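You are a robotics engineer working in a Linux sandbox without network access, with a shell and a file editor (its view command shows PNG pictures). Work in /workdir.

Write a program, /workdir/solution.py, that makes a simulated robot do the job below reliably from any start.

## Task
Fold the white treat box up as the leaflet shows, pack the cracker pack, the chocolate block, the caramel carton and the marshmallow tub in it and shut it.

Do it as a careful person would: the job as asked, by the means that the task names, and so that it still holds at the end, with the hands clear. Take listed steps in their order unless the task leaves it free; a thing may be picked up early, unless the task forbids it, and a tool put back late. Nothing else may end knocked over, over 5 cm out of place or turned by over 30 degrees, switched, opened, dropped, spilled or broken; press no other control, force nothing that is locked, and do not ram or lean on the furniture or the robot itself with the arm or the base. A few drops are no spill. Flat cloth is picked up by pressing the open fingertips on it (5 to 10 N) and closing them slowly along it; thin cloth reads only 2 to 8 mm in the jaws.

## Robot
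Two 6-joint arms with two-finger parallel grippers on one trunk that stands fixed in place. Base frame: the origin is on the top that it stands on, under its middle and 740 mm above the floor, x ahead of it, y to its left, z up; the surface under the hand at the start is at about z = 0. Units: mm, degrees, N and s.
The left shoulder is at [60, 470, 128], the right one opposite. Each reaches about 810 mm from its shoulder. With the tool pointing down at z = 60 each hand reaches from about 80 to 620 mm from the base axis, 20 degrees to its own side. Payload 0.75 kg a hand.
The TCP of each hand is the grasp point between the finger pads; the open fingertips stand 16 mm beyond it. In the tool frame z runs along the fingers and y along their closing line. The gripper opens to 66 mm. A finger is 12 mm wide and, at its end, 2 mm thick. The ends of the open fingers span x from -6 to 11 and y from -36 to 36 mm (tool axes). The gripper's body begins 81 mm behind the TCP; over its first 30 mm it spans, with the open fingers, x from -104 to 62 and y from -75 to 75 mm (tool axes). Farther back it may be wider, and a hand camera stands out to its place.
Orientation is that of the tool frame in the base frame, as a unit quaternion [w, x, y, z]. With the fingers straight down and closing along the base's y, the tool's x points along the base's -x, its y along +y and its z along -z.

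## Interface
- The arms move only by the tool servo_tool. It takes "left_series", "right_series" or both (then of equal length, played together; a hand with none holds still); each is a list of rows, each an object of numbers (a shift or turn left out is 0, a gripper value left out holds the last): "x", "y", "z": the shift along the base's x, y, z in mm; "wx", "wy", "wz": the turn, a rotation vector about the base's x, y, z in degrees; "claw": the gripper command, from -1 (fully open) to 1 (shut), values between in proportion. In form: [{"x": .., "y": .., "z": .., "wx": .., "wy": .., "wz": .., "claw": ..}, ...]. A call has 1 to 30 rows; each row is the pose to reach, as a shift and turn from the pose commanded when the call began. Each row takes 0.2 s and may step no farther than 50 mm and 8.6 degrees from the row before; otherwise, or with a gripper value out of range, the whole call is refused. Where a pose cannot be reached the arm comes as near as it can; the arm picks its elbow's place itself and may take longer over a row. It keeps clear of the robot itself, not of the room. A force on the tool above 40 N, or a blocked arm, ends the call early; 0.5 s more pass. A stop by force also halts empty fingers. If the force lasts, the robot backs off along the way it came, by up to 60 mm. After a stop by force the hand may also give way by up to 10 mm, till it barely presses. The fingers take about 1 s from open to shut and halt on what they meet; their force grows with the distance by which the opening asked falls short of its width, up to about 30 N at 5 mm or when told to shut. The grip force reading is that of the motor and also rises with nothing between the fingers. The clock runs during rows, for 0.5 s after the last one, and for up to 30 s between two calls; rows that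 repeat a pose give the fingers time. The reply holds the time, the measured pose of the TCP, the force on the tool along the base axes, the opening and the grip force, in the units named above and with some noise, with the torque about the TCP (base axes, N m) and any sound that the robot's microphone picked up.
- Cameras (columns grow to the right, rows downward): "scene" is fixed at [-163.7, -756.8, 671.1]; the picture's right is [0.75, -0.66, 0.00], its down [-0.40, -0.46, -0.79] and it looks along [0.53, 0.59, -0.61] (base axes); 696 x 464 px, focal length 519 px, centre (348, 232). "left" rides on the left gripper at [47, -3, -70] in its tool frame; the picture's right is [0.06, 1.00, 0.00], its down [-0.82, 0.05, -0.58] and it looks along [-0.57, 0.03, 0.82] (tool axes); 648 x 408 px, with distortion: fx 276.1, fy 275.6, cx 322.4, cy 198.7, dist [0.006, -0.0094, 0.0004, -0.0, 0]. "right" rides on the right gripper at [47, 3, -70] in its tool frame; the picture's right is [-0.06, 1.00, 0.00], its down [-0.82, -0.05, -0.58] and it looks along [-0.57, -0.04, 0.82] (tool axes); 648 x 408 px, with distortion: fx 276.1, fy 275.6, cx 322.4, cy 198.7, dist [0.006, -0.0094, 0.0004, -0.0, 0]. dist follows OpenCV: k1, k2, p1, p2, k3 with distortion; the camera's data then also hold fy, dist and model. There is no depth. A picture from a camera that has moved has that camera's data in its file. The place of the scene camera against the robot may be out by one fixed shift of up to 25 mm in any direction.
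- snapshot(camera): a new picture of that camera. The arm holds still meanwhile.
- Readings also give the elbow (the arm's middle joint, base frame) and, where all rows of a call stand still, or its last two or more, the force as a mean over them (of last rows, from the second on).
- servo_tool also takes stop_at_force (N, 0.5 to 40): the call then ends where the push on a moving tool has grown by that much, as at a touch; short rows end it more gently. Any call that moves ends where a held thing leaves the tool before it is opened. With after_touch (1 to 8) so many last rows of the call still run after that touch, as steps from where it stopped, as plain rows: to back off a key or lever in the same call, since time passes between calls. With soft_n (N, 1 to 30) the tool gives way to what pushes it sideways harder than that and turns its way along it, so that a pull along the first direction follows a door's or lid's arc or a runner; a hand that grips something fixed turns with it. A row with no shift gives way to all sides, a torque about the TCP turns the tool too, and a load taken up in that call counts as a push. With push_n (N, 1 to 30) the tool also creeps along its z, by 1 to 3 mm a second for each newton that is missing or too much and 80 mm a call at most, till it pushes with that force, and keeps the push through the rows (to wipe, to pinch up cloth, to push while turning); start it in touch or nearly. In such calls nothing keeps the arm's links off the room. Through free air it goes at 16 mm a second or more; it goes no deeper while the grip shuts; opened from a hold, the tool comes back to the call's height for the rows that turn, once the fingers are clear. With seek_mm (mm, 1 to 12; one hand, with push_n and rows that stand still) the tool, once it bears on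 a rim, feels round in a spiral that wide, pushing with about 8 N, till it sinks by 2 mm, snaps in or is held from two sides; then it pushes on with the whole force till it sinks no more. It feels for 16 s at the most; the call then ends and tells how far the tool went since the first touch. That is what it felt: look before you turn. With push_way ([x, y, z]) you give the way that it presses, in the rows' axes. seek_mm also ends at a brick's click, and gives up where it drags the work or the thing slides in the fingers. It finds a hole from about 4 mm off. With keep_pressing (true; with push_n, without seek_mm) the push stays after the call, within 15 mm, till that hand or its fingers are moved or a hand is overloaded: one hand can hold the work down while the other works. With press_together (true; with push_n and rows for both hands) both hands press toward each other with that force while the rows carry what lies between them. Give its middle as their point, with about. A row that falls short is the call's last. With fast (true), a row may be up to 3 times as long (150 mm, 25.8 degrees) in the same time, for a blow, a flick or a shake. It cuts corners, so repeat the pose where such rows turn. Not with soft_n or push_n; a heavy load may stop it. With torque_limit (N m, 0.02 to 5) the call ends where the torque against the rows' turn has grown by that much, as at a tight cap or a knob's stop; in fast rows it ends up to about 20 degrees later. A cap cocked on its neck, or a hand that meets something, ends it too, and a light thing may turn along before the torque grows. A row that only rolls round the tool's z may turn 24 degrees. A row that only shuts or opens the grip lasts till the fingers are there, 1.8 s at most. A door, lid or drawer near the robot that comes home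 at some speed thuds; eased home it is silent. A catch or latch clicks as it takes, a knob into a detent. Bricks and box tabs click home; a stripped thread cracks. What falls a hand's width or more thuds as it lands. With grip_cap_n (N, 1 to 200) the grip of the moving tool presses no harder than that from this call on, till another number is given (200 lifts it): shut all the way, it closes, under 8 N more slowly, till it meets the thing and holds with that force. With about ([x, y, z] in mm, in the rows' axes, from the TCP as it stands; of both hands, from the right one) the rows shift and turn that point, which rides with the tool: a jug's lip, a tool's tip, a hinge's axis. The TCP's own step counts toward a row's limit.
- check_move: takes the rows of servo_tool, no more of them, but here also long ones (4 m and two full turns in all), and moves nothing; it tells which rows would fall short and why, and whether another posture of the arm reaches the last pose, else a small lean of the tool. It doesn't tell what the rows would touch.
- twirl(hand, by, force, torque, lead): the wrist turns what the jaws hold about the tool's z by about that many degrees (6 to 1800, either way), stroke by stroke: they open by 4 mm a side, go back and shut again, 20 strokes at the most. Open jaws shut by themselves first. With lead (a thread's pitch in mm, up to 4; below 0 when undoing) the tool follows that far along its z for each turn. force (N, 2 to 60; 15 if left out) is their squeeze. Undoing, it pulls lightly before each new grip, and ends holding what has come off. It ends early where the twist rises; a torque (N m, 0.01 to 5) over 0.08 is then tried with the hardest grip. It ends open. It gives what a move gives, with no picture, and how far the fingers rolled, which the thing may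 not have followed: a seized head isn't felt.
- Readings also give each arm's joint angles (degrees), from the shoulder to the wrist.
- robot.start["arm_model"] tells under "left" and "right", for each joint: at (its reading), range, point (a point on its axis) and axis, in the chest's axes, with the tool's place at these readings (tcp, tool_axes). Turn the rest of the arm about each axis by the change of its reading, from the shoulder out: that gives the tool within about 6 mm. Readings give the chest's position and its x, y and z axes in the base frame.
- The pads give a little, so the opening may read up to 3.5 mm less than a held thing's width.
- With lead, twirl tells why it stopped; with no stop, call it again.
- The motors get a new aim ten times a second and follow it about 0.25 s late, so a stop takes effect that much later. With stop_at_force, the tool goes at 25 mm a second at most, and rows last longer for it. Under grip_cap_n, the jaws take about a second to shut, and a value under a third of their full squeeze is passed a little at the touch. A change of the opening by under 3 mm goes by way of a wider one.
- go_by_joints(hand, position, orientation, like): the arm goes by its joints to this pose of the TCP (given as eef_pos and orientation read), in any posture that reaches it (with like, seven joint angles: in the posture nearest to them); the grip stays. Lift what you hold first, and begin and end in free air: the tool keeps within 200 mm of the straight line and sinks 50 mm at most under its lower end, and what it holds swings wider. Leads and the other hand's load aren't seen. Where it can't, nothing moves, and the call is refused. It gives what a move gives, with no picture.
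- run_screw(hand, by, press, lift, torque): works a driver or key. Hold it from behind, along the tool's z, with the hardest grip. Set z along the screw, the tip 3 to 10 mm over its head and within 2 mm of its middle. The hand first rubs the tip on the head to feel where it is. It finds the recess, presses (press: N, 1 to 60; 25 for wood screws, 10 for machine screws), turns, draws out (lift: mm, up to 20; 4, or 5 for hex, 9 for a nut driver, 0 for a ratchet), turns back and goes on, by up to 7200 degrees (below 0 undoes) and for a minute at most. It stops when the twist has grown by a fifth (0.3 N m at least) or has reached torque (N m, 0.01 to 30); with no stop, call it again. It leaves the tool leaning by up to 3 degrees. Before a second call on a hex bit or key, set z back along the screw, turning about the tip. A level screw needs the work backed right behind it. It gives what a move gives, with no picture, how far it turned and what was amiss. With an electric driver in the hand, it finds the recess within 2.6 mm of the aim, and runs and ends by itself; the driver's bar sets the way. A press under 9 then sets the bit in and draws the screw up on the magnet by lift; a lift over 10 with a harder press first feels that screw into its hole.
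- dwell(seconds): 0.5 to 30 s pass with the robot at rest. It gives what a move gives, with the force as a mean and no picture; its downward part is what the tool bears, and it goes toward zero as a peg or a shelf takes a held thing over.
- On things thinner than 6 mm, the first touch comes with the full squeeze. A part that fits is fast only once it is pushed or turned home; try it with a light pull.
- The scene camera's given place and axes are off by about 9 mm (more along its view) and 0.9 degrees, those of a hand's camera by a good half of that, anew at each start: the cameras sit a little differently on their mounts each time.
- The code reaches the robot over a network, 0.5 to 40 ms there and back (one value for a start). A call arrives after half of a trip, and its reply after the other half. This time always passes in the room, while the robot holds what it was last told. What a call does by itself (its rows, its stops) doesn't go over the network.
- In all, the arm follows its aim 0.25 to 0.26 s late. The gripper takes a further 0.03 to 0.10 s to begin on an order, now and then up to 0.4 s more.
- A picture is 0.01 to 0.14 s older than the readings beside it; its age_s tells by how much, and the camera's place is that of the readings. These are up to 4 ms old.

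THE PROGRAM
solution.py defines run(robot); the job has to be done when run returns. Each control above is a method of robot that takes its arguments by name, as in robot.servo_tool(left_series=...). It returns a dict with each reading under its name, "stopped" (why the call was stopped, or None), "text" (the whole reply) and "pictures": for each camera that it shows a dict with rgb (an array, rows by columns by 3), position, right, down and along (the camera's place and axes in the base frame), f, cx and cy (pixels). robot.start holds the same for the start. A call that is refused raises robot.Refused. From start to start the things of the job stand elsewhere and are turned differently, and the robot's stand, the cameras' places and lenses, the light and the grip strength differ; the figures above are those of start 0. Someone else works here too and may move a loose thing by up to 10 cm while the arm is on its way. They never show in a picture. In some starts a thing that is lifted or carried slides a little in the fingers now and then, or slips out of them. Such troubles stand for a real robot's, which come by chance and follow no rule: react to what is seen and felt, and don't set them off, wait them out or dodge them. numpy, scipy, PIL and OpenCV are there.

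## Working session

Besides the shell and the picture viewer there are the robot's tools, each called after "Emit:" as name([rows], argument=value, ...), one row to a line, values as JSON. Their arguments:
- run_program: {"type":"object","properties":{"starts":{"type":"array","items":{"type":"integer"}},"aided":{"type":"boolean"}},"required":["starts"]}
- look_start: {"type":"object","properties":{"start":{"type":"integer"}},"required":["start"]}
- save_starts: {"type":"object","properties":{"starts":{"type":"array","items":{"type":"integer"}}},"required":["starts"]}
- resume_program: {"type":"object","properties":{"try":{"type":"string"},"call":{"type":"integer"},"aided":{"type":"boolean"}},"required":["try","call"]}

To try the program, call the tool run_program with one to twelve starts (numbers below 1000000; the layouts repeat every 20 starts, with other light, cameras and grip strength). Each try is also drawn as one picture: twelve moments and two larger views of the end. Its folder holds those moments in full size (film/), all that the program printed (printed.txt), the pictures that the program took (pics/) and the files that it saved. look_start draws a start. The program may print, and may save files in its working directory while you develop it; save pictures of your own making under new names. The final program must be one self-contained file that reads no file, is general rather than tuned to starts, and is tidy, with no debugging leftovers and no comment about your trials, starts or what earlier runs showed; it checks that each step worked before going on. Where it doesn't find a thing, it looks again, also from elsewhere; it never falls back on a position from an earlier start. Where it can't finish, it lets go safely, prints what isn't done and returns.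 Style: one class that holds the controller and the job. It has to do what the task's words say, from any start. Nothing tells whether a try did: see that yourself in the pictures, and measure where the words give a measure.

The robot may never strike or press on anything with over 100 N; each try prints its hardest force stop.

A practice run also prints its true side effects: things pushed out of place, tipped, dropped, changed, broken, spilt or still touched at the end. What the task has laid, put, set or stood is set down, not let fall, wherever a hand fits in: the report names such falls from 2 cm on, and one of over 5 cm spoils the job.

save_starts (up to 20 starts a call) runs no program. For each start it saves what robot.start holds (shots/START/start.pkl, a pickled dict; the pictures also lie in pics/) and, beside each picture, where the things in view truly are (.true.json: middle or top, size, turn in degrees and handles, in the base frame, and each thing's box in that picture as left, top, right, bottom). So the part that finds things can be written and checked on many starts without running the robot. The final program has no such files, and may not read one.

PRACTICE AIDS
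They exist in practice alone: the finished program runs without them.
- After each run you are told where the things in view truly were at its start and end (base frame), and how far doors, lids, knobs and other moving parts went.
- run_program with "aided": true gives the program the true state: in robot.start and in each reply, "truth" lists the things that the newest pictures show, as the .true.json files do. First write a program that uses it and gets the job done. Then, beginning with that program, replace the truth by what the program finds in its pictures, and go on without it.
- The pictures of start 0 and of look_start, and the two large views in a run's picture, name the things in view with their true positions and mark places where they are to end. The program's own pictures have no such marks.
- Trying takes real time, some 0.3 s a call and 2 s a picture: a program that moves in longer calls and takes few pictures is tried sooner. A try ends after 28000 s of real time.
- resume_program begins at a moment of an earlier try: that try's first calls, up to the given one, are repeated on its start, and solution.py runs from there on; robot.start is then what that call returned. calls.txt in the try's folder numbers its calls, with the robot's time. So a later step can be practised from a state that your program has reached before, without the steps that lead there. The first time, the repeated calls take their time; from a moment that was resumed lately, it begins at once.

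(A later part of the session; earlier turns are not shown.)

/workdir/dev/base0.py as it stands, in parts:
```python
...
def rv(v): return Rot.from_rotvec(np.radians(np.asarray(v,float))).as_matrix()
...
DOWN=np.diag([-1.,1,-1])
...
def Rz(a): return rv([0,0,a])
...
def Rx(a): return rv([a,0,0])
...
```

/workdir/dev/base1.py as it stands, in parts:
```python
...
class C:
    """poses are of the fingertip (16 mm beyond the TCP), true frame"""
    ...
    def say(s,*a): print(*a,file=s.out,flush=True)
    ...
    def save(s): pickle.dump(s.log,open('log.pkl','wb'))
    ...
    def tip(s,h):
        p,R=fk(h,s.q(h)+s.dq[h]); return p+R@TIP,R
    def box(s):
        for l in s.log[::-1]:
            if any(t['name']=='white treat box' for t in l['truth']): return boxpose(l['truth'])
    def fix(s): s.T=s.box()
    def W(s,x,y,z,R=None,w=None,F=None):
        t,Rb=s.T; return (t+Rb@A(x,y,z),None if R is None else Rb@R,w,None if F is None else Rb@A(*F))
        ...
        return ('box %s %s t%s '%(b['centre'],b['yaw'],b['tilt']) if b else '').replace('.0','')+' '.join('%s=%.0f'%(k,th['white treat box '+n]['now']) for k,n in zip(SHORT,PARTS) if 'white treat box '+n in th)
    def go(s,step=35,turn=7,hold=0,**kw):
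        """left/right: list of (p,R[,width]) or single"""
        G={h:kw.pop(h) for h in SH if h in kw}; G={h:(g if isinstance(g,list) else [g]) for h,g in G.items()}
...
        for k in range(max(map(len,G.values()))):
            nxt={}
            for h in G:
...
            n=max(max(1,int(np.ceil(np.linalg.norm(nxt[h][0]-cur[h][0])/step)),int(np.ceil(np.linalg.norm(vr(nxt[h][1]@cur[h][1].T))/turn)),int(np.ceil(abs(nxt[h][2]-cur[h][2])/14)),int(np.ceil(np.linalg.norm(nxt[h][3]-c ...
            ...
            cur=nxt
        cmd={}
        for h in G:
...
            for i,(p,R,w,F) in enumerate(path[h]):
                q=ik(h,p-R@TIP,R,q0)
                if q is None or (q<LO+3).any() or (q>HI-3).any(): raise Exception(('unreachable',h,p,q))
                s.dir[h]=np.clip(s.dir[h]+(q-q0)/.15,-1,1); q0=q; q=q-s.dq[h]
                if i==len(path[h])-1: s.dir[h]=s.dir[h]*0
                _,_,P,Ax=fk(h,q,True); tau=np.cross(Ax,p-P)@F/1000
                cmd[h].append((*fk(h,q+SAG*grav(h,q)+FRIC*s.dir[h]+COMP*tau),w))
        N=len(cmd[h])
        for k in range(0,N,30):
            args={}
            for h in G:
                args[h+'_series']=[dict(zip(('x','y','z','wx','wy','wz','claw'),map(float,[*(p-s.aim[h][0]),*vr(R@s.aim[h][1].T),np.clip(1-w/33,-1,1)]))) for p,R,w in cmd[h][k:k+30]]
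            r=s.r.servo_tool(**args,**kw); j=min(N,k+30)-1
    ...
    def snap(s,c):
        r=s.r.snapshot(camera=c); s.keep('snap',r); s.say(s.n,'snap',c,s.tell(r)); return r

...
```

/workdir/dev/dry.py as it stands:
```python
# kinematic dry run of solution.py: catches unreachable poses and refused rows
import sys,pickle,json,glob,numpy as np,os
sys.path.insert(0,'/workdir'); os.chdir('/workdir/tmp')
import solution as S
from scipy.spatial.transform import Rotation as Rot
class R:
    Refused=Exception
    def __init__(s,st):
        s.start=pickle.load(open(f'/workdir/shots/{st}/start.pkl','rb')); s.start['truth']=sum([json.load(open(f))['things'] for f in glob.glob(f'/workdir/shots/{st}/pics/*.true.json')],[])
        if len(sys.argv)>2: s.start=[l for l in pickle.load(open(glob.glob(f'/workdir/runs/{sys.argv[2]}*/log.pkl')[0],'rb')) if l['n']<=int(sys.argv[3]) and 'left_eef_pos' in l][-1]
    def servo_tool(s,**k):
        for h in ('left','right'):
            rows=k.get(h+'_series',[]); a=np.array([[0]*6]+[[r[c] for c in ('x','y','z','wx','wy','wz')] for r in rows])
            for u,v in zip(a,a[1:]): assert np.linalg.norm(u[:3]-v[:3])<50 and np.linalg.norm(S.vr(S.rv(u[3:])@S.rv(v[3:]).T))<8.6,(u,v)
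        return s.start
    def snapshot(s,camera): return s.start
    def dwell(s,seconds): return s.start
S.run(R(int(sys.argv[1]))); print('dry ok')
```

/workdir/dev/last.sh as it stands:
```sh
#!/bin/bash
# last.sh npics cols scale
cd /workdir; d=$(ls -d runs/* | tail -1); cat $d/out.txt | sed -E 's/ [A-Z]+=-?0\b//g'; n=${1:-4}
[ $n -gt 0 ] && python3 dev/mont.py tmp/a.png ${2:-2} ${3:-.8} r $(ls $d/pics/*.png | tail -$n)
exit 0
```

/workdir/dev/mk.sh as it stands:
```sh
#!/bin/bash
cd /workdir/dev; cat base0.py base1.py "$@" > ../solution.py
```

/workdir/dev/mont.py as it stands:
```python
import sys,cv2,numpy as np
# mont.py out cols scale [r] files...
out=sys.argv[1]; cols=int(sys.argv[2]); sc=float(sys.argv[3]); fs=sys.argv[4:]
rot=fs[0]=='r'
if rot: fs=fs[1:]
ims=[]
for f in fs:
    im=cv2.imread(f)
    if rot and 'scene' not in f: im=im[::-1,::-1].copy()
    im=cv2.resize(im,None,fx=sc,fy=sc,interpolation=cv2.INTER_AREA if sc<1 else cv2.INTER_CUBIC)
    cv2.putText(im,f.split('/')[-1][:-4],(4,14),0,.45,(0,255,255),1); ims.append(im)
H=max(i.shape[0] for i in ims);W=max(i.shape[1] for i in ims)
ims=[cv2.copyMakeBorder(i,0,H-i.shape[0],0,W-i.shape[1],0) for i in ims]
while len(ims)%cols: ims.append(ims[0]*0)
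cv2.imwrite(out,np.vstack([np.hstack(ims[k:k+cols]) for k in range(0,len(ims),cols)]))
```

```bash
/workdir/dev/last.sh 0 | sed -E 's/off \[[^]]*\] //; s/, 2\]/]/; s/ t0//'
```

```text
1 L [ 2.6 300.5 151.3] F[ 4 -2 4] w66.0 g0 R [ -0.5 -1.5 122.4] off [-0.3 -1.3 2.4] F[-3 -5 -1] w66.0 g0 | box [231, -58] 179 
2 R [113.9 0.8 27. ] F[2 3 2] w66.0 g0 | box [231, -58] 179 
3 snap right box [231, -58] 179
4 R [113. -0.1 1.6] F[-5 -6 20] w65.7 g0 | box [231, -58] 179 
5 R [111.9 -0.3 1.4] F[ 1 1 20] w56.2 g7 | box [233, -58] 179 
6 R [111.9 -1.3 16.4] F[ 1 -2 19] w61.8 g0 | box [232, -59] 179 
7 R [116.5 -0.8 1.3] F[-4 -6 19] w65.3 g0 | box [231, -59] 179 
8 R [111.7 -0.6 1.3] F[-4 -6 19] w54.8 g6 | box [234, -59] 179 
9 R [108.9 -0.6 20.6] F[ 4 2 20] w60.0 g0 | box [233, -60] 179 
10 R [116.8 -0. 1.3] F[-3 -8 20] w64.8 g0 | box [233, -60] 179 
11 R [114. -0.4 1.3] F[ 3 2 21] w59.6 g6 | box [234, -60] 179 
12 R [109.8 0.2 21.6] F[ 2 -6 20] w63.2 g0 | box [233, -61] 179 
13 R [116.7 0.9 1. ] F[-3 -6 21] w65.2 g0 | box [233, -61] 179 
14 R [113.4 -1.1 2.8] F[5 1 8] w51.2 g8 | box [222, -64] 179 LS=1 
15 R [100.8 -0.5 6.7] F[ 1 0 10] w27.8 g0 | box [223, -59] 180 
16 R [116.5 -1.1 7.9] F[-6 -9 -2] w40.0 g0 | box [225, -58] 180 
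17 R [115.3 -2.6 78.8] F[-1 -1 -4] w40.0 g0 | box [225, -58] 180 
18 R [-111.6 -17.6 25.7] F[0 4 3] w66.0 g0 | box [225, -58] 180 
19 snap right box [225, -58] 180
20 R [-112.3 -19.9 0.7] F[ 1 4 21] w65.5 g0 | box [225, -58] 180 
21 R [-113.4 -19.5 0.6] F[-2 1 20] w59.4 g4 | box [224, -58] -180 
22 R [-109.1 -19.7 21.1] F[ 0 4 22] w63.0 g0 | box [222, -60] -180 
23 R [-116.2 -19.5 0.6] F[-3 -2 21] w65.3 g0 | box [222, -60] -180 
24 R [-114.5 -19.5 0.6] F[-3 -8 21] w61.6 g5 | box [221, -59] -180 
25 R [-108.7 -18.8 21.1] F[ 0 2 23] w62.4 g0 | box [221, -60] -180 
26 R [-115.6 -18.7 0.6] F[-4 0 23] w64.7 g0 | box [221, -60] -180 
27 R [-115.7 -19.3 0.5] F[-4 1 24] w63.4 g4 | box [220, -60] -180 
28 R [-108.8 -18.6 21.2] F[-3 2 20] w62.8 g0 | box [219, -60] -180 
29 R [-115.8 -18.4 0.7] F[-5 0 25] w64.9 g0 | box [219, -60] -180 
30 R [-112.4 -19. 2.2] F[-5 2 9] w54.0 g4 | box [234, -56] -179 RS=1 
31 R [-101.9 -18.8 6.6] F[ 0 0 10] w33.0 g0 | box [235, -57] -179 
32 R [-114.8 -16.2 5.2] F[ 1 6 -2] w39.8 g0 | box [230, -58] -179 
33 R [-115.2 -18.6 79.6] F[ 1 3 -4] w39.8 g0 | box [230, -58] -179 
34 R [ 102.1 -249.7 24.3] F[1 0 3] w63.8 g0 | box [230, -58] -179 
35 snap right box [230, -58] -179
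36 R [ 100.3 -250.6 1.5] F[ 0 0 24] w64.6 g0 | box [230, -58] -179 
37 R [ 98.2 -251.4 1.2] F[-1 -1 17] w54.5 g7 | box [231, -58] -178 
38 R [ 99.5 -250.7 16.1] F[ 2 -2 19] w59.9 g0 | box [229, -59] -179 
39 R [ 104. -249.8 1.6] F[-4 -2 19] w65.3 g0 | box [228, -59] -179 
40 R [ 101.5 -250. 1.4] F[-2 -3 19] w57.2 g5 | box [230, -59] -179 
41 R [ 98.1 -249.9 21.9] F[-1 0 24] w63.0 g0 | box [227, -61] -179 LW=1 
42 R [ 105.6 -248.6 1.5] F[-7 -4 20] w65.2 g0 | box [227, -60] -179 LW=1 
43 R [ 101.6 -249.4 1.3] F[ 7 3 22] w56.0 g6 | box [228, -61] -179 LW=1 
44 R [ 98.8 -249.3 21. ] F[ 1 -4 17] w60.8 g0 | box [225, -63] -179 LW=1 
45 R [ 106.6 -247.6 1.4] F[-7 -5 21] w64.7 g0 | box [225, -63] -179 LW=1 
46 R [ 100.6 -248.3 2.9] F[ 4 -1 7] w49.7 g8 | box [222, -62] -179 LW=1 
47 R [ 96.6 -248.1 8.6] F[-7 -5 25] w42.8 g0 | box [223, -62] -179 LW=3 
48 R [ 102.4 -250.4 5.7] F[-5 -4 -3] w40.2 g0 | box [228, -61] -178 LW=3 
49 R [ 102.3 -249.5 80.8] F[ 1 -1 -4] w40.2 g0 | box [228, -61] -178 LW=3 
50 R [ 125.4 -248.6 28.6] F[1 0 2] w16.2 g0 | box [228, -61] -178 LW=3 
51 R [ 57.4 -252.9 2.7] F[ 0 -1 10] w0.0 g12 | box [228, -61] -178 LW=3 
52 R [ 88.4 -251.8 58.8] F[-5 -3 -3] w0.0 g13 | box [228, -61] -178 LW=3 
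53 snap right box [228, -61] -178 LW=3
```

```bash
cd /workdir/dev; sed -i "s/def go(s,step=35,turn=7,hold=0,\*\*kw):/def go(s,step=35,turn=7,hold=0,jaw=14,**kw):/; s/\/14))/\/jaw))/; s/if i==len(path\[h\])-1: s.dir/if hold>=0 and i==len(path[h])-1: s.dir/" base1.py
cat > lib1.py <<'E'
RR=Rz(90)@DOWN; RL=Rz(-90)@DOWN
def probe(b,h,name,c,out,L,R0,angs,cap=12,N=25):
    c=A(*c,3); out=A(*out,0); ax=np.cross(out,[0,0,1]); W=b.W
    def at(a,w,d,F=N,cl=None,z=0):
        R=rv(ax*a); return W(*(c-out*d+R@out*w/2+[0,0,z]),R@R0,cl,(0,0,-F))
    def go(g,**k):
        r=b.go(**{h:g},**k); t,Rb=b.box(); p,R=b.tip(h); p=(p-t)@Rb; R=Rb.T@R; y=R[:,1]*np.sign(R[:,1]@out); w=r[h+'_grip_width']
        th=b.th['white treat box '+name]['now']; E=c-[0,0,1.5]+rv(ax*th)@out*L; o=p+y*w/2; i=p-y*w/2
        b.say('   # t %.1f a %.1f th %.1f w %.1f g %.1f N %.0f h %.2f gap %.1f inner d %.1f z %.1f outer z %.1f'%(r['t'],np.degrees(np.arcsin(y[2])),th,w,r[h+'_finger_force'],r[h+'_force'][2],-(E-o)@R[:,2],(o-E)@y,-(i-c)@out,i[2],o[2]),r['stopped'] or '')
        return w
    d=60-L; b.say('#',name,cap,N)
    b.fix(); b.go(**{h:[at(-3,66,d,0,66,80),at(-3,66,d,0,66,15)]},grip_cap_n=200); b.snap(h); go([at(-3,66,d,0),at(-3,66,d,6)],step=6)
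    go(at(-3,66,d,6,cl=55),hold=2)
    go(at(-2,66,d,N))
    w=go(at(-2,66,d,N,cl=20),jaw=99,hold=4,grip_cap_n=cap); d-=(66-w)/2
    for a in angs: go(at(a,w,d),hold=-1)
    go(at(a,w,d,F=0,cl=66),hold=3); b.go(**{h:at(0,66,d,F=0,z=80)})
E
cat > e5.py <<'E'
def run(robot):
    b=C(robot); W=b.W
    try:
        b.go(left=W(0,300,150,Rx(-25)@RL,66),right=W(0,0,120,RR,66))
        probe(b,'right','left side',(91.5,0),(1,0),47.8,RR,(2,6,6,6,10,10,14,18,22,28))
        probe(b,'right','right side',(-91.5,-20),(-1,0),47.8,RR,(2,6,6,6,10,10,14,18,22,28),cap=18)
        probe(b,'right','left lid wing',(87.6,-250),(1,0),39.4,RR,(2,6,6,6,10,10,14,18,22,28))
    finally: b.save()
E
./mk.sh lib1.py e5.py; python3 dry.py 10 2>&1 | tail -3
```

```text
    th=b.th['white treat box '+name]['now']; E=c-[0,0,1.5]+rv(ax*th)@out*L; o=p+y*w/2; i=p-y*w/2
       ~~~~^^^^^^^^^^^^^^^^^^^^^^^^^
KeyError: 'white treat box left side'
```

Emit:
run_program(starts=[10], aided=true)

```text
start 10: the program ran to its end; ended at 81 s after 55 calls; force stops 0; side effects: none; picture: runs/012_start10/film.png
truly, at the start (base frame, mm): white treat box middle [231.0, -58.0, 2.0], turned 179.0 degrees; cracker pack middle [262.0, 212.0, 15.0], turned -36.0 degrees; white treat box inside top [231.0, -59.0, 3.0], turned 179.0 degrees; chocolate block middle [365.0, 211.0, 10.0], turned -32.0 degrees; caramel carton middle [356.0, 350.0, 15.0], turned -102.0 degrees; marshmallow tub middle [55.0, 145.0, 18.0], turned 95.0 degrees; white treat box lid flap middle [228.0, -405.0, 2.0], turned to 0.0 degrees (shut 90.0, open 0.0); white treat box left lid wing middle [335.0, -298.0, 2.0], turned to 0.0 degrees (shut 90.0, open 0.0); coconut collar middle [350.0, 440.0, 15.0],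 turned -90.0 degrees; top shoot middle [460.0, 477.0, 29.0], turned -90.0 degrees; large trunk ring middle [375.0, 545.0, 8.0], turned -90.0 degrees; white treat box lid middle [229.0, -294.0, 2.0], turned to 0.0 degrees (shut 90.0, open 0.0); small coconut middle [460.0, 529.0, 21.0], turned -90.0 degrees; medium trunk ring middle [290.0, 545.0, 8.0], turned -90.0 degrees; palm crown middle [230.0, 440.0, 13.0], turned -90.0 degrees; small coconut middle [460.0, 581.0, 21.0], turned -90.0 degrees
truly, at the end (base frame, mm): white treat box middle [229.0, -59.0, 2.0], turned 179.0 degrees; cracker pack middle [262.0, 212.0, 15.0], turned -36.0 degrees; white treat box inside top [229.0, -61.0, 3.0], turned 179.0 degrees; chocolate block middle [365.0, 211.0, 10.0], turned -32.0 degrees; caramel carton middle [356.0, 350.0, 15.0], turned -102.0 degrees; marshmallow tub middle [55.0, 145.0, 18.0], turned 95.0 degrees; white treat box left lid wing middle [330.0, -300.0, 2.0], turned to 1.4 degrees (shut 90.0, open 0.0); white treat box lid middle [225.0, -295.0, 2.0], turned to 0.0 degrees (shut 90.0, open 0.0); white treat box left back ear middle [342.0, -181.0, 2.0], turned to 0.2 degrees (shut 90.0, open 0.0); white treat box lid flap middle [222.0, -406.0, 2.0], turned to 0.2 degrees (shut 90.0, open 0.0); white treat box back wall middle [227.0, -180.0, 2.0], turned to -0.0 degrees (shut 90.0, open 0.0); white treat box inner wall middle [232.0, 116.0, 2.0], turned to -0.0 degrees (shut 90.0, open 0.0); white treat box wall top middle [232.0, 89.0, 2.0], turned to -0.0 degrees (shut 90.0, open 0.0); white treat box right lid wing middle [119.0, -296.0, 2.0], turned to 0.2 degrees (shut 90.0, open 0.0); palm crown middle [230.0, 440.0, 13.0], turned -90.0 degrees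; white treat box front wall middle [231.0, 62.0, 2.0], turned to 0.1 degrees (shut 90.0, open 0.0)
truly, parts that move: white treat box lid flap turns from 90 (shut) to 0 (open) degrees: 0 at the start, 0 to 0.2 on the way, 0.2 at the end; white treat box left lid wing turns from 90 (shut) to 0 (open) degrees: 0 at the start, 0 to 5.3 on the way, 1.4 at the end; white treat box lid turns from 90 (shut) to 0 (open) degrees: 0 at the start, -0.1 to 0.1 on the way, 0 at the end; white treat box left side turns from 90 (shut) to 0 (open) degrees: 0 at the start, 0 to 13.5 on the way, 0.2 at the end; white treat box right side turns from 90 (shut) to 0 (open) degrees: 0 at the start, 0 to 13.4 on the way, 0.2 at the end; white treat box back wall turns from 90 (shut) to 0 (open) degrees: -0 at the start, -0.1 to 0.2 on the way, -0 at the end; white treat box front wall turns from 90 (shut) to 0 (open) degrees: -0 at the start, -0 to 0.2 on the way, 0.1 at the end; white treat box wall top turns from 90 (shut) to 0 (open) degrees: -0 at the start, -0 to -0 on the way, -0 at the end
```

```bash
/workdir/dev/last.sh 0 | grep '#'
```

```text
# left side 12 25
   # t 7.1 a -2.7 th 0.0 w 66.0 g 0.0 N 4 h 1.29 gap 6.2 inner d 12.0 z 3.1 outer z -0.1 
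   # t 8.7 a -2.8 th 0.0 w 55.1 g 0.2 N 4 h 1.52 gap 0.7 inner d 6.6 z 2.7 outer z -0.1 
   # t 10.2 a -2.1 th 0.1 w 54.7 g 0.0 N 26 h 1.22 gap 0.4 inner d 6.6 z 2.3 outer z 0.4 
   # t 16.7 a -2.2 th 0.1 w 53.6 g 11.9 N 26 h 1.10 gap -0.5 inner d 6.3 z 2.6 outer z 0.5 
   # t 17.5 a 1.8 th 4.7 w 53.5 g 11.8 N 21 h 1.46 gap -0.4 inner d 6.2 z 2.3 outer z 3.9 
   # t 18.2 a 5.4 th 8.9 w 53.3 g 11.3 N 22 h 1.04 gap -0.6 inner d 6.3 z 2.8 outer z 7.8 
   # t 18.9 a 5.6 th 9.0 w 53.3 g 11.0 N 22 h 1.05 gap -0.7 inner d 6.4 z 2.7 outer z 7.9 
   # t 19.7 a 5.6 th 9.0 w 53.3 g 11.0 N 21 h 1.05 gap -0.7 inner d 6.4 z 2.7 outer z 7.9 
   # t 20.4 a 9.5 th 13.5 w 53.1 g 10.7 N 23 h 1.33 gap -0.6 inner d 6.3 z 2.5 outer z 11.2 
   # t 21.2 a 9.7 th 13.5 w 53.1 g 10.6 N 23 h 1.25 gap -0.6 inner d 6.3 z 2.4 outer z 11.3 
   # t 22.5 a 13.3 th 0.1 w 27.3 g 1.0 N 23 h -13.33 gap -25.0 inner d 6.2 z 2.6 outer z 8.8 
   # t 23.2 a 16.7 th 0.1 w 19.7 g 0.9 N 23 h -16.81 gap -31.6 inner d 6.2 z 2.9 outer z 8.6 
   # t 24.0 a 20.8 th 0.1 w 19.3 g 0.1 N 21 h -20.55 gap -30.6 inner d 6.1 z 3.1 outer z 9.9 
   # t 24.7 a 26.6 th 0.1 w 19.0 g 0.0 N 19 h -25.78 gap -28.6 inner d 6.3 z 3.3 outer z 11.8 
   # t 27.1 a 28.6 th 0.2 w 65.6 g 0.0 N 1 h -27.79 gap 18.6 inner d 6.8 z 3.6 outer z 34.9 
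# right side 18 25
   # t 33.0 a -3.2 th -0.0 w 65.8 g 0.0 N 4 h 2.06 gap 6.6 inner d 11.5 z 2.8 outer z -0.9 
   # t 34.6 a -3.1 th -0.0 w 54.8 g 0.0 N 3 h 2.23 gap 2.0 inner d 5.0 z 2.1 outer z -0.8 
   # t 36.1 a -2.5 th 0.1 w 54.8 g 0.2 N 23 h 1.92 gap 2.1 inner d 5.0 z 2.0 outer z -0.4 
   # t 42.7 a -2.2 th 0.4 w 52.9 g 15.0 N 23 h 1.75 gap 0.1 inner d 5.1 z 2.1 outer z 0.1 
   # t 43.4 a 1.4 th 4.6 w 52.8 g 14.6 N 23 h 2.09 gap -0.0 inner d 5.1 z 1.9 outer z 3.2 
   # t 44.1 a 5.5 th 9.0 w 52.6 g 14.1 N 25 h 1.71 gap -0.0 inner d 5.0 z 2.3 outer z 7.3 
   # t 44.9 a 5.5 th 9.1 w 52.6 g 13.9 N 25 h 1.76 gap 0.0 inner d 5.0 z 2.2 outer z 7.3 
   # t 45.6 a 5.5 th 9.1 w 52.6 g 13.4 N 26 h 1.76 gap 0.0 inner d 5.0 z 2.2 outer z 7.3 
   # t 46.4 a 9.4 th 13.4 w 52.4 g 13.3 N 26 h 1.80 gap -0.1 inner d 5.0 z 2.2 outer z 10.8 
   # t 47.6 a 9.4 th 0.2 w 20.8 g 1.9 N 22 h -9.21 gap -31.1 inner d 4.9 z 2.2 outer z 5.7 
   # t 48.4 a 12.9 th 0.2 w 20.5 g 0.9 N 19 h -12.58 gap -30.7 inner d 4.9 z 2.5 outer z 7.1 
   # t 49.1 a 17.0 th 0.2 w 20.2 g 0.6 N 20 h -16.22 gap -29.9 inner d 4.8 z 2.5 outer z 8.4 
   # t 50.0 a 21.4 th 0.2 w 19.9 g 0.0 N 18 h -20.33 gap -29.0 inner d 5.1 z 2.7 outer z 10.0 
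   # t 50.8 a 27.4 th 0.2 w 19.6 g 0.1 N 16 h -25.43 gap -26.7 inner d 5.0 z 2.9 outer z 11.9 
   # t 53.1 a 28.4 th 0.2 w 64.6 g 0.1 N 5 h -26.45 gap 18.6 inner d 5.2 z 3.0 outer z 33.8 
# left lid wing 12 25
   # t 59.4 a -2.9 th 0.0 w 64.9 g 0.1 N 9 h 1.04 gap 5.8 inner d 19.7 z 3.4 outer z 0.2 
   # t 60.9 a -2.8 th 0.0 w 55.0 g 0.6 N 5 h 1.27 gap 1.4 inner d 14.2 z 2.8 outer z 0.2 
   # t 62.5 a -1.6 th 0.1 w 54.0 g 0.0 N 22 h 0.55 gap 0.5 inner d 14.1 z 2.5 outer z 1.0 
   # t 69.0 a -1.9 th 0.1 w 52.2 g 12.0 N 25 h 0.64 gap -1.4 inner d 14.2 z 2.7 outer z 1.0 
   # t 69.8 a 1.9 th 5.3 w 52.0 g 11.9 N 17 h 0.55 gap -1.4 inner d 14.2 z 2.8 outer z 4.5 
   # t 71.1 a 5.2 th 1.4 w 36.7 g 2.5 N 25 h -4.96 gap -17.0 inner d 14.6 z 2.5 outer z 5.9 
   # t 71.8 a 5.0 th 1.4 w 26.5 g 3.6 N 27 h -4.57 gap -26.4 inner d 13.7 z 2.4 outer z 4.7 
   # t 72.6 a 4.8 th 1.4 w 21.0 g 3.4 N 26 h -4.65 gap -33.7 inner d 15.6 z 2.5 outer z 4.3 
   # t 73.3 a 8.5 th 1.4 w 20.9 g 2.8 N 24 h -8.49 gap -33.5 inner d 15.7 z 2.8 outer z 5.9 
   # t 74.1 a 8.7 th 1.4 w 20.9 g 2.9 N 24 h -8.58 gap -33.4 inner d 15.7 z 2.8 outer z 5.9 
   # t 74.8 a 12.9 th 1.4 w 20.7 g 1.8 N 25 h -12.68 gap -32.8 inner d 15.6 z 2.9 outer z 7.5 
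   # t 75.6 a 16.5 th 1.4 w 20.1 g 0.4 N 20 h -16.34 gap -32.5 inner d 15.7 z 3.2 outer z 8.9 
   # t 76.4 a 20.5 th 1.4 w 20.0 g 0.3 N 18 h -19.87 gap -31.0 inner d 15.4 z 3.2 outer z 10.2 
   # t 77.1 a 26.6 th 1.4 w 19.6 g 0.0 N 8 h -24.75 gap -27.6 inner d 13.9 z 3.5 outer z 12.2 
   # t 79.5 a 28.8 th 1.4 w 65.2 g 0.1 N 4 h -26.88 gap 18.5 inner d 14.4 z 3.6 outer z 35.0 
```

```bash
cd /workdir; ls; ls dev runs; cat dev/base0.py; cat dev/base1.py
```

```text
dev
pics
runs
shots
solution.py
start0
tmp
dev:
base0.py
base1.py
cal.pkl
cal1.py
cal2.py
cal3.py
cal4.py
cal5.py
dry.py
e1.py
e2.py
e3.py
e4.py
e5.py
kin.py
last.sh
lib1.py
mk.sh
mont.py
mosaic.npy
outline.pkl
prof.py
r1.py
st.py
state.py
stiff.py
util.py

runs:
002_start0
003_start10
003_start11
003_start30
004_start10
005_start10
006_start10
007_start10
008_start10
009_start10
010_start10
011_start10
012_start10
import numpy as np, pickle, time, cv2
from scipy.spatial.transform import Rotation as Rot
def rv(v): return Rot.from_rotvec(np.radians(np.asarray(v,float))).as_matrix()
def vr(R): return np.degrees(Rot.from_matrix(R).as_rotvec())
def q2R(q): return Rot.from_quat([q[1],q[2],q[3],q[0]]).as_matrix()
def unit(v): v=np.asarray(v,float); return v/np.linalg.norm(v)
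DOWN=np.diag([-1.,1,-1])
def frame(z,x):
    z=unit(z); x=np.asarray(x,float); x=unit(x-z*(x@z)); return np.column_stack([x,np.cross(z,x),z])
class B:
    def __init__(s,robot):
        s.r=robot; s.last=robot.start; s.log=[]; s.keep('start',robot.start)
        s.aim={h:s.pose(h) for h in ('left','right')}
    def keep(s,tag,r):
        d={k:v for k,v in r.items() if k!='text'}; d['tag']=tag; d['aim']=dict(getattr(s,'aim',{})); s.log.append(d)
        if 'left_eef_pos' in r: s.last=r
    def save(s): pickle.dump(s.log,open('log.pkl','wb'))
    def pose(s,h): return np.array(s.last[h+'_eef_pos']),q2R(s.last[h+'_orientation'])
    def move(s,step=35,turn=8,hold=0,claw=None,**kw):
        goals={h:kw.pop(h) for h in ('left','right') if h in kw}
        n=1
        for h,(p,R) in goals.items():
            n=max(n,int(np.ceil(np.linalg.norm(p-s.aim[h][0])/step)),int(np.ceil(np.linalg.norm(vr(R@s.aim[h][1].T))/turn)))
        a0=dict(s.aim); fr=[min(1,(i+1)/n) for i in range(n+hold)]
        for k in range(0,len(fr),30):
            args={}; new={}
            for h,(p,R) in goals.items():
                rows=[]
                for f in fr[k:k+30]:
                    pp=a0[h][0]+(p-a0[h][0])*f; RR=rv(vr(R@a0[h][1].T)*f)@a0[h][1]
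                    d=pp-s.aim[h][0]; w=vr(RR@s.aim[h][1].T)
                    row=dict(zip(('x','y','z','wx','wy','wz'),map(float,[*d,*w])))
                    if claw and h in claw: row['claw']=claw[h]
                    rows.append(row)
                args[h+'_series']=rows; new[h]=(pp,RR)
            t=time.time(); r=s.r.servo_tool(**args,**kw); s.aim.update(new); s.keep('move',r)
            for h in goals:
                p,R=s.pose(h); print(h,'aim',s.aim[h][0].round(1),'off',(p-s.aim[h][0]).round(1),vr(R@s.aim[h][1].T).round(1),'F',r[h+'_force'],'w',r[h+'_grip_width'],r['stopped'],list(r.get('pictures',{})),round(time.time()-t,1))
        return r
    def snap(s,c):
        r=s.r.snapshot(camera=c); s.keep('snap',r); return r
SH={'left':np.array([60.,470,128]),'right':np.array([60.,-470,128])}
SG={'left':-1,'right':1}
LO=np.array([-175,-104,2,-175,-105,-175.]); HI=np.array([175,70,178,175,126,175.])
def Rz(a): return rv([0,0,a])
def Ry(a): return rv([0,a,0])
def Rx(a): return rv([a,0,0])
def fk(h,q,full=False):
    s=SG[h]; R0=Rz(s*q[0]); R1=R0@Ry(q[1]); e=SH[h]+R1@[59.55,0,300]; R2=R1@Ry(q[2]); w=e+R2@[0,0,300]
    R3=R2@Rz(s*q[3]); R4=R3@Ry(q[4]); R=R4@Rz(s*q[5]); p=w+R@[0,0,199.75]
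    if full: return p,R,np.array([SH[h],SH[h],e,w,w,w]),np.array([s*R0[:,2],R1[:,1],R2[:,1],s*R3[:,2],R4[:,1],s*R[:,2]])
    return p,R
def ik(h,p,R,like=None):
    s=SG[h]; w=p-R[:,2]*199.75-SH[h]; a=np.degrees(np.arctan2(w[1],w[0])); r=np.hypot(w[0],w[1]); d=np.linalg.norm(w)
    L=np.hypot(59.55,300); o=np.degrees(np.arctan2(59.55,300))
    if d>L+300: return None
    b=np.degrees(np.arccos((L*L+d*d-9e4)/(2*L*d))); g=np.degrees(np.arccos((d*d-L*L-9e4)/(600*L)))
    q1=np.degrees(np.arctan2(r,w[2]))-b-o; q2=g+o
    M=(Rz(a)@Ry(q1+q2)).T@R
    q4=np.degrees(np.arccos(np.clip(M[2,2],-1,1))); q3=np.degrees(np.arctan2(M[1,2],M[0,2])); q5=np.degrees(np.arctan2(M[2,1],-M[2,0]))
    q=np.array([s*a,q1,q2,s*q3,q4,s*q5])
    if like is not None:
        u=q.copy(); u[4]*=-1; u[[3,5]]=u[[3,5]]%360-180
        if abs(u-like).sum()<abs(q-like).sum(): return u
    return q
def ok(h,p,R,m=8):
    q=ik(h,p,R); return q is not None and (q>LO+m).all() and (q<HI-m).all() and q[2]>30 and q[4]>20
def grav(h,q):
    p,R,P,A=fk(h,q,True); pts=[(P[1]+P[2])/2,(P[2]+P[3])/2,P[3]+R[:,2]*80]; ms=[.8,.74,.9]; out=np.zeros(6)
    for j in range(1,5):
        for k,first in enumerate((1,3,5)):
            if j<=first: out[j]+=A[j]@np.cross(pts[k]-P[j],[0,0,-9.81e-3*ms[k]])
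    return out
SAG=np.array([0,-.145,-.12,-.5,-.25,0]); FRIC=np.array([.05,.75,.38,.14,.28,.25])
COMP=np.array([.43,.24,.22,.6,.3,2])
TIP=np.array([0,0,16.]); A=lambda *a:np.array(a,float)
PARTS=['left side','right side','left front ear','right front ear','front wall','wall top','inner wall','left back ear','right back ear','back wall','lid','left lid wing','right lid wing','lid flap']
SHORT='LS RS LFE RFE FW WT IW LBE RBE BW LID LW RW FL'.split()
class C:
    """poses are of the fingertip (16 mm beyond the TCP), true frame"""
    def __init__(s,robot,state=None):
        s.r=robot; s.last=robot.start; s.log=[]; s.out=open('out.txt','w'); s.n=0
        s.dq={'right':A(-.69,-.55,.7,1.75,-.55,-2.5),'left':A(-.54,.04,-.18,.75,.75,1.1)}
        s.aim={};s.want={};s.dir={};s.claw={}; s.th={}; s.F={h:np.zeros(3) for h in SH}
        for h in SH:
            q=s.q(h); s.aim[h]=(fk(h,q+SAG*grav(h,q)*.7)[0],DOWN); s.want[h]=s.tip(h); s.dir[h]=np.zeros(6); s.claw[h]=66
        if state: s.aim,s.want,s.dir,s.claw,s.n,s.th,s.F=pickle.loads(bytes.fromhex(state))
        s.keep('start',robot.start); s.fix()
    def say(s,*a): print(*a,file=s.out,flush=True)
    def keep(s,tag,r):
        d={k:v for k,v in r.items()}; d['tag']=tag
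        if tag!='start': s.n+=1
        for t in r.get('truth',[]): s.th[t['name']]=t
        d['n']=s.n; d['state']=pickle.dumps((s.aim,s.want,s.dir,s.claw,s.n,s.th,s.F)); s.log.append(d)
        if 'left_eef_pos' in r: s.last=r
    def save(s): pickle.dump(s.log,open('log.pkl','wb'))
    def q(s,h): return ik(h,np.array(s.last[h+'_eef_pos']),q2R(s.last[h+'_orientation']),np.delete(s.last[h+'_joint angles'],2))
    def tip(s,h):
        p,R=fk(h,s.q(h)+s.dq[h]); return p+R@TIP,R
    def box(s):
        for l in s.log[::-1]:
            if any(t['name']=='white treat box' for t in l['truth']): return boxpose(l['truth'])
    def fix(s): s.T=s.box()
    def W(s,x,y,z,R=None,w=None,F=None):
        t,Rb=s.T; return (t+Rb@A(x,y,z),None if R is None else Rb@R,w,None if F is None else Rb@A(*F))
    def tell(s,r):
        th={t['name']:t for t in r.get('truth',[])}; b=th.get('white treat box')
        return ('box %s %s t%s '%(b['centre'],b['yaw'],b['tilt']) if b else '').replace('.0','')+' '.join('%s=%.0f'%(k,th['white treat box '+n]['now']) for k,n in zip(SHORT,PARTS) if 'white treat box '+n in th)
    def go(s,step=35,turn=7,hold=0,jaw=14,**kw):
        """left/right: list of (p,R[,width]) or single"""
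        G={h:kw.pop(h) for h in SH if h in kw}; G={h:(g if isinstance(g,list) else [g]) for h,g in G.items()}
        path={h:[] for h in G}; cur={h:(*s.want[h],s.claw[h],s.F[h]) for h in G}
        for k in range(max(map(len,G.values()))):
            nxt={}
            for h in G:
                g=G[h][min(k,len(G[h])-1)]; g=(*g,None,None)[:4]; nxt[h]=tuple(c if v is None else v for v,c in zip(g,cur[h]))
            n=max(max(1,int(np.ceil(np.linalg.norm(nxt[h][0]-cur[h][0])/step)),int(np.ceil(np.linalg.norm(vr(nxt[h][1]@cur[h][1].T))/turn)),int(np.ceil(abs(nxt[h][2]-cur[h][2])/jaw)),int(np.ceil(np.linalg.norm(nxt[h][3]-cur[h][3])/6))) for h in G)
            for h in G:
                (p0,R0,w0,f0),(p1,R1,w1,f1)=cur[h],nxt[h]
                for f in np.arange(1,n+1)/n: path[h].append((p0+(p1-p0)*f,rv(vr(R1@R0.T)*f)@R0,w0+(w1-w0)*f,f0+(f1-f0)*f))
            cur=nxt
        cmd={}
        for h in G:
            path[h]+=[path[h][-1]]*(hold+1); p,R=s.want[h]; q0=ik(h,p-R@TIP,R,s.q(h)); cmd[h]=[]
            for i,(p,R,w,F) in enumerate(path[h]):
                q=ik(h,p-R@TIP,R,q0)
                if q is None or (q<LO+3).any() or (q>HI-3).any(): raise Exception(('unreachable',h,p,q))
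                s.dir[h]=np.clip(s.dir[h]+(q-q0)/.15,-1,1); q0=q; q=q-s.dq[h]
                if hold>=0 and i==len(path[h])-1: s.dir[h]=s.dir[h]*0
                _,_,P,Ax=fk(h,q,True); tau=np.cross(Ax,p-P)@F/1000
                cmd[h].append((*fk(h,q+SAG*grav(h,q)+FRIC*s.dir[h]+COMP*tau),w))
        N=len(cmd[h])
        for k in range(0,N,30):
            args={}
            for h in G:
                args[h+'_series']=[dict(zip(('x','y','z','wx','wy','wz','claw'),map(float,[*(p-s.aim[h][0]),*vr(R@s.aim[h][1].T),np.clip(1-w/33,-1,1)]))) for p,R,w in cmd[h][k:k+30]]
            r=s.r.servo_tool(**args,**kw); j=min(N,k+30)-1
            for h in G: s.aim[h]=cmd[h][j][:2]; s.want[h]=path[h][j][:2]; s.claw[h]=path[h][j][2]; s.F[h]=path[h][j][3]
            s.keep('move',r); t,Rb=s.box(); msg='%d'%s.n
            for h in G:
                p,R=s.tip(h); msg+=' %s %s off %s F%s w%.1f g%.0f'%(h[0].upper(),((p-t)@Rb).round(1),((p-s.want[h][0])@Rb).round(1),np.round(r[h+'_force']).astype(int),r[h+'_grip_width'],r[h+'_finger_force'])
            s.say(' '.join(msg.split()),'|',s.tell(r),r['stopped'] or '')
            if r['stopped']:
                for h in G: s.want[h]=s.tip(h); q=s.q(h); s.aim[h]=fk(h,q+SAG*grav(h,q)); s.dir[h]*=0
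                break
        return r
    def snap(s,c):
        r=s.r.snapshot(camera=c); s.keep('snap',r); s.say(s.n,'snap',c,s.tell(r)); return r

np.set_printoptions(suppress=True)
PIV={'left side':(91.5,0),'right side':(-91.5,0),'front wall':(0,96.5),'back wall':(0,-96.6)}
def boxpose(truth):
    th={t['name']:t for t in truth}; b0=th['white treat box']; a=[(0,0)]; b=[b0['centre'][:2]]
    for k,v in PIV.items():
        if 'white treat box '+k in th: a.append(v); b.append(th['white treat box '+k]['pivot'][:2])
    a=np.array(a,float);b=np.array(b); U=a-a.mean(0);V=b-b.mean(0); y=np.radians(b0['yaw']+180)
    R=Rz(np.degrees(np.arctan2((U[:,0]*V[:,1]-U[:,1]*V[:,0]).sum()+3000*np.sin(y),(U*V).sum()+3000*np.cos(y))))
    return np.r_[b.mean(0)-R[:2,:2]@a.mean(0),0],R
```

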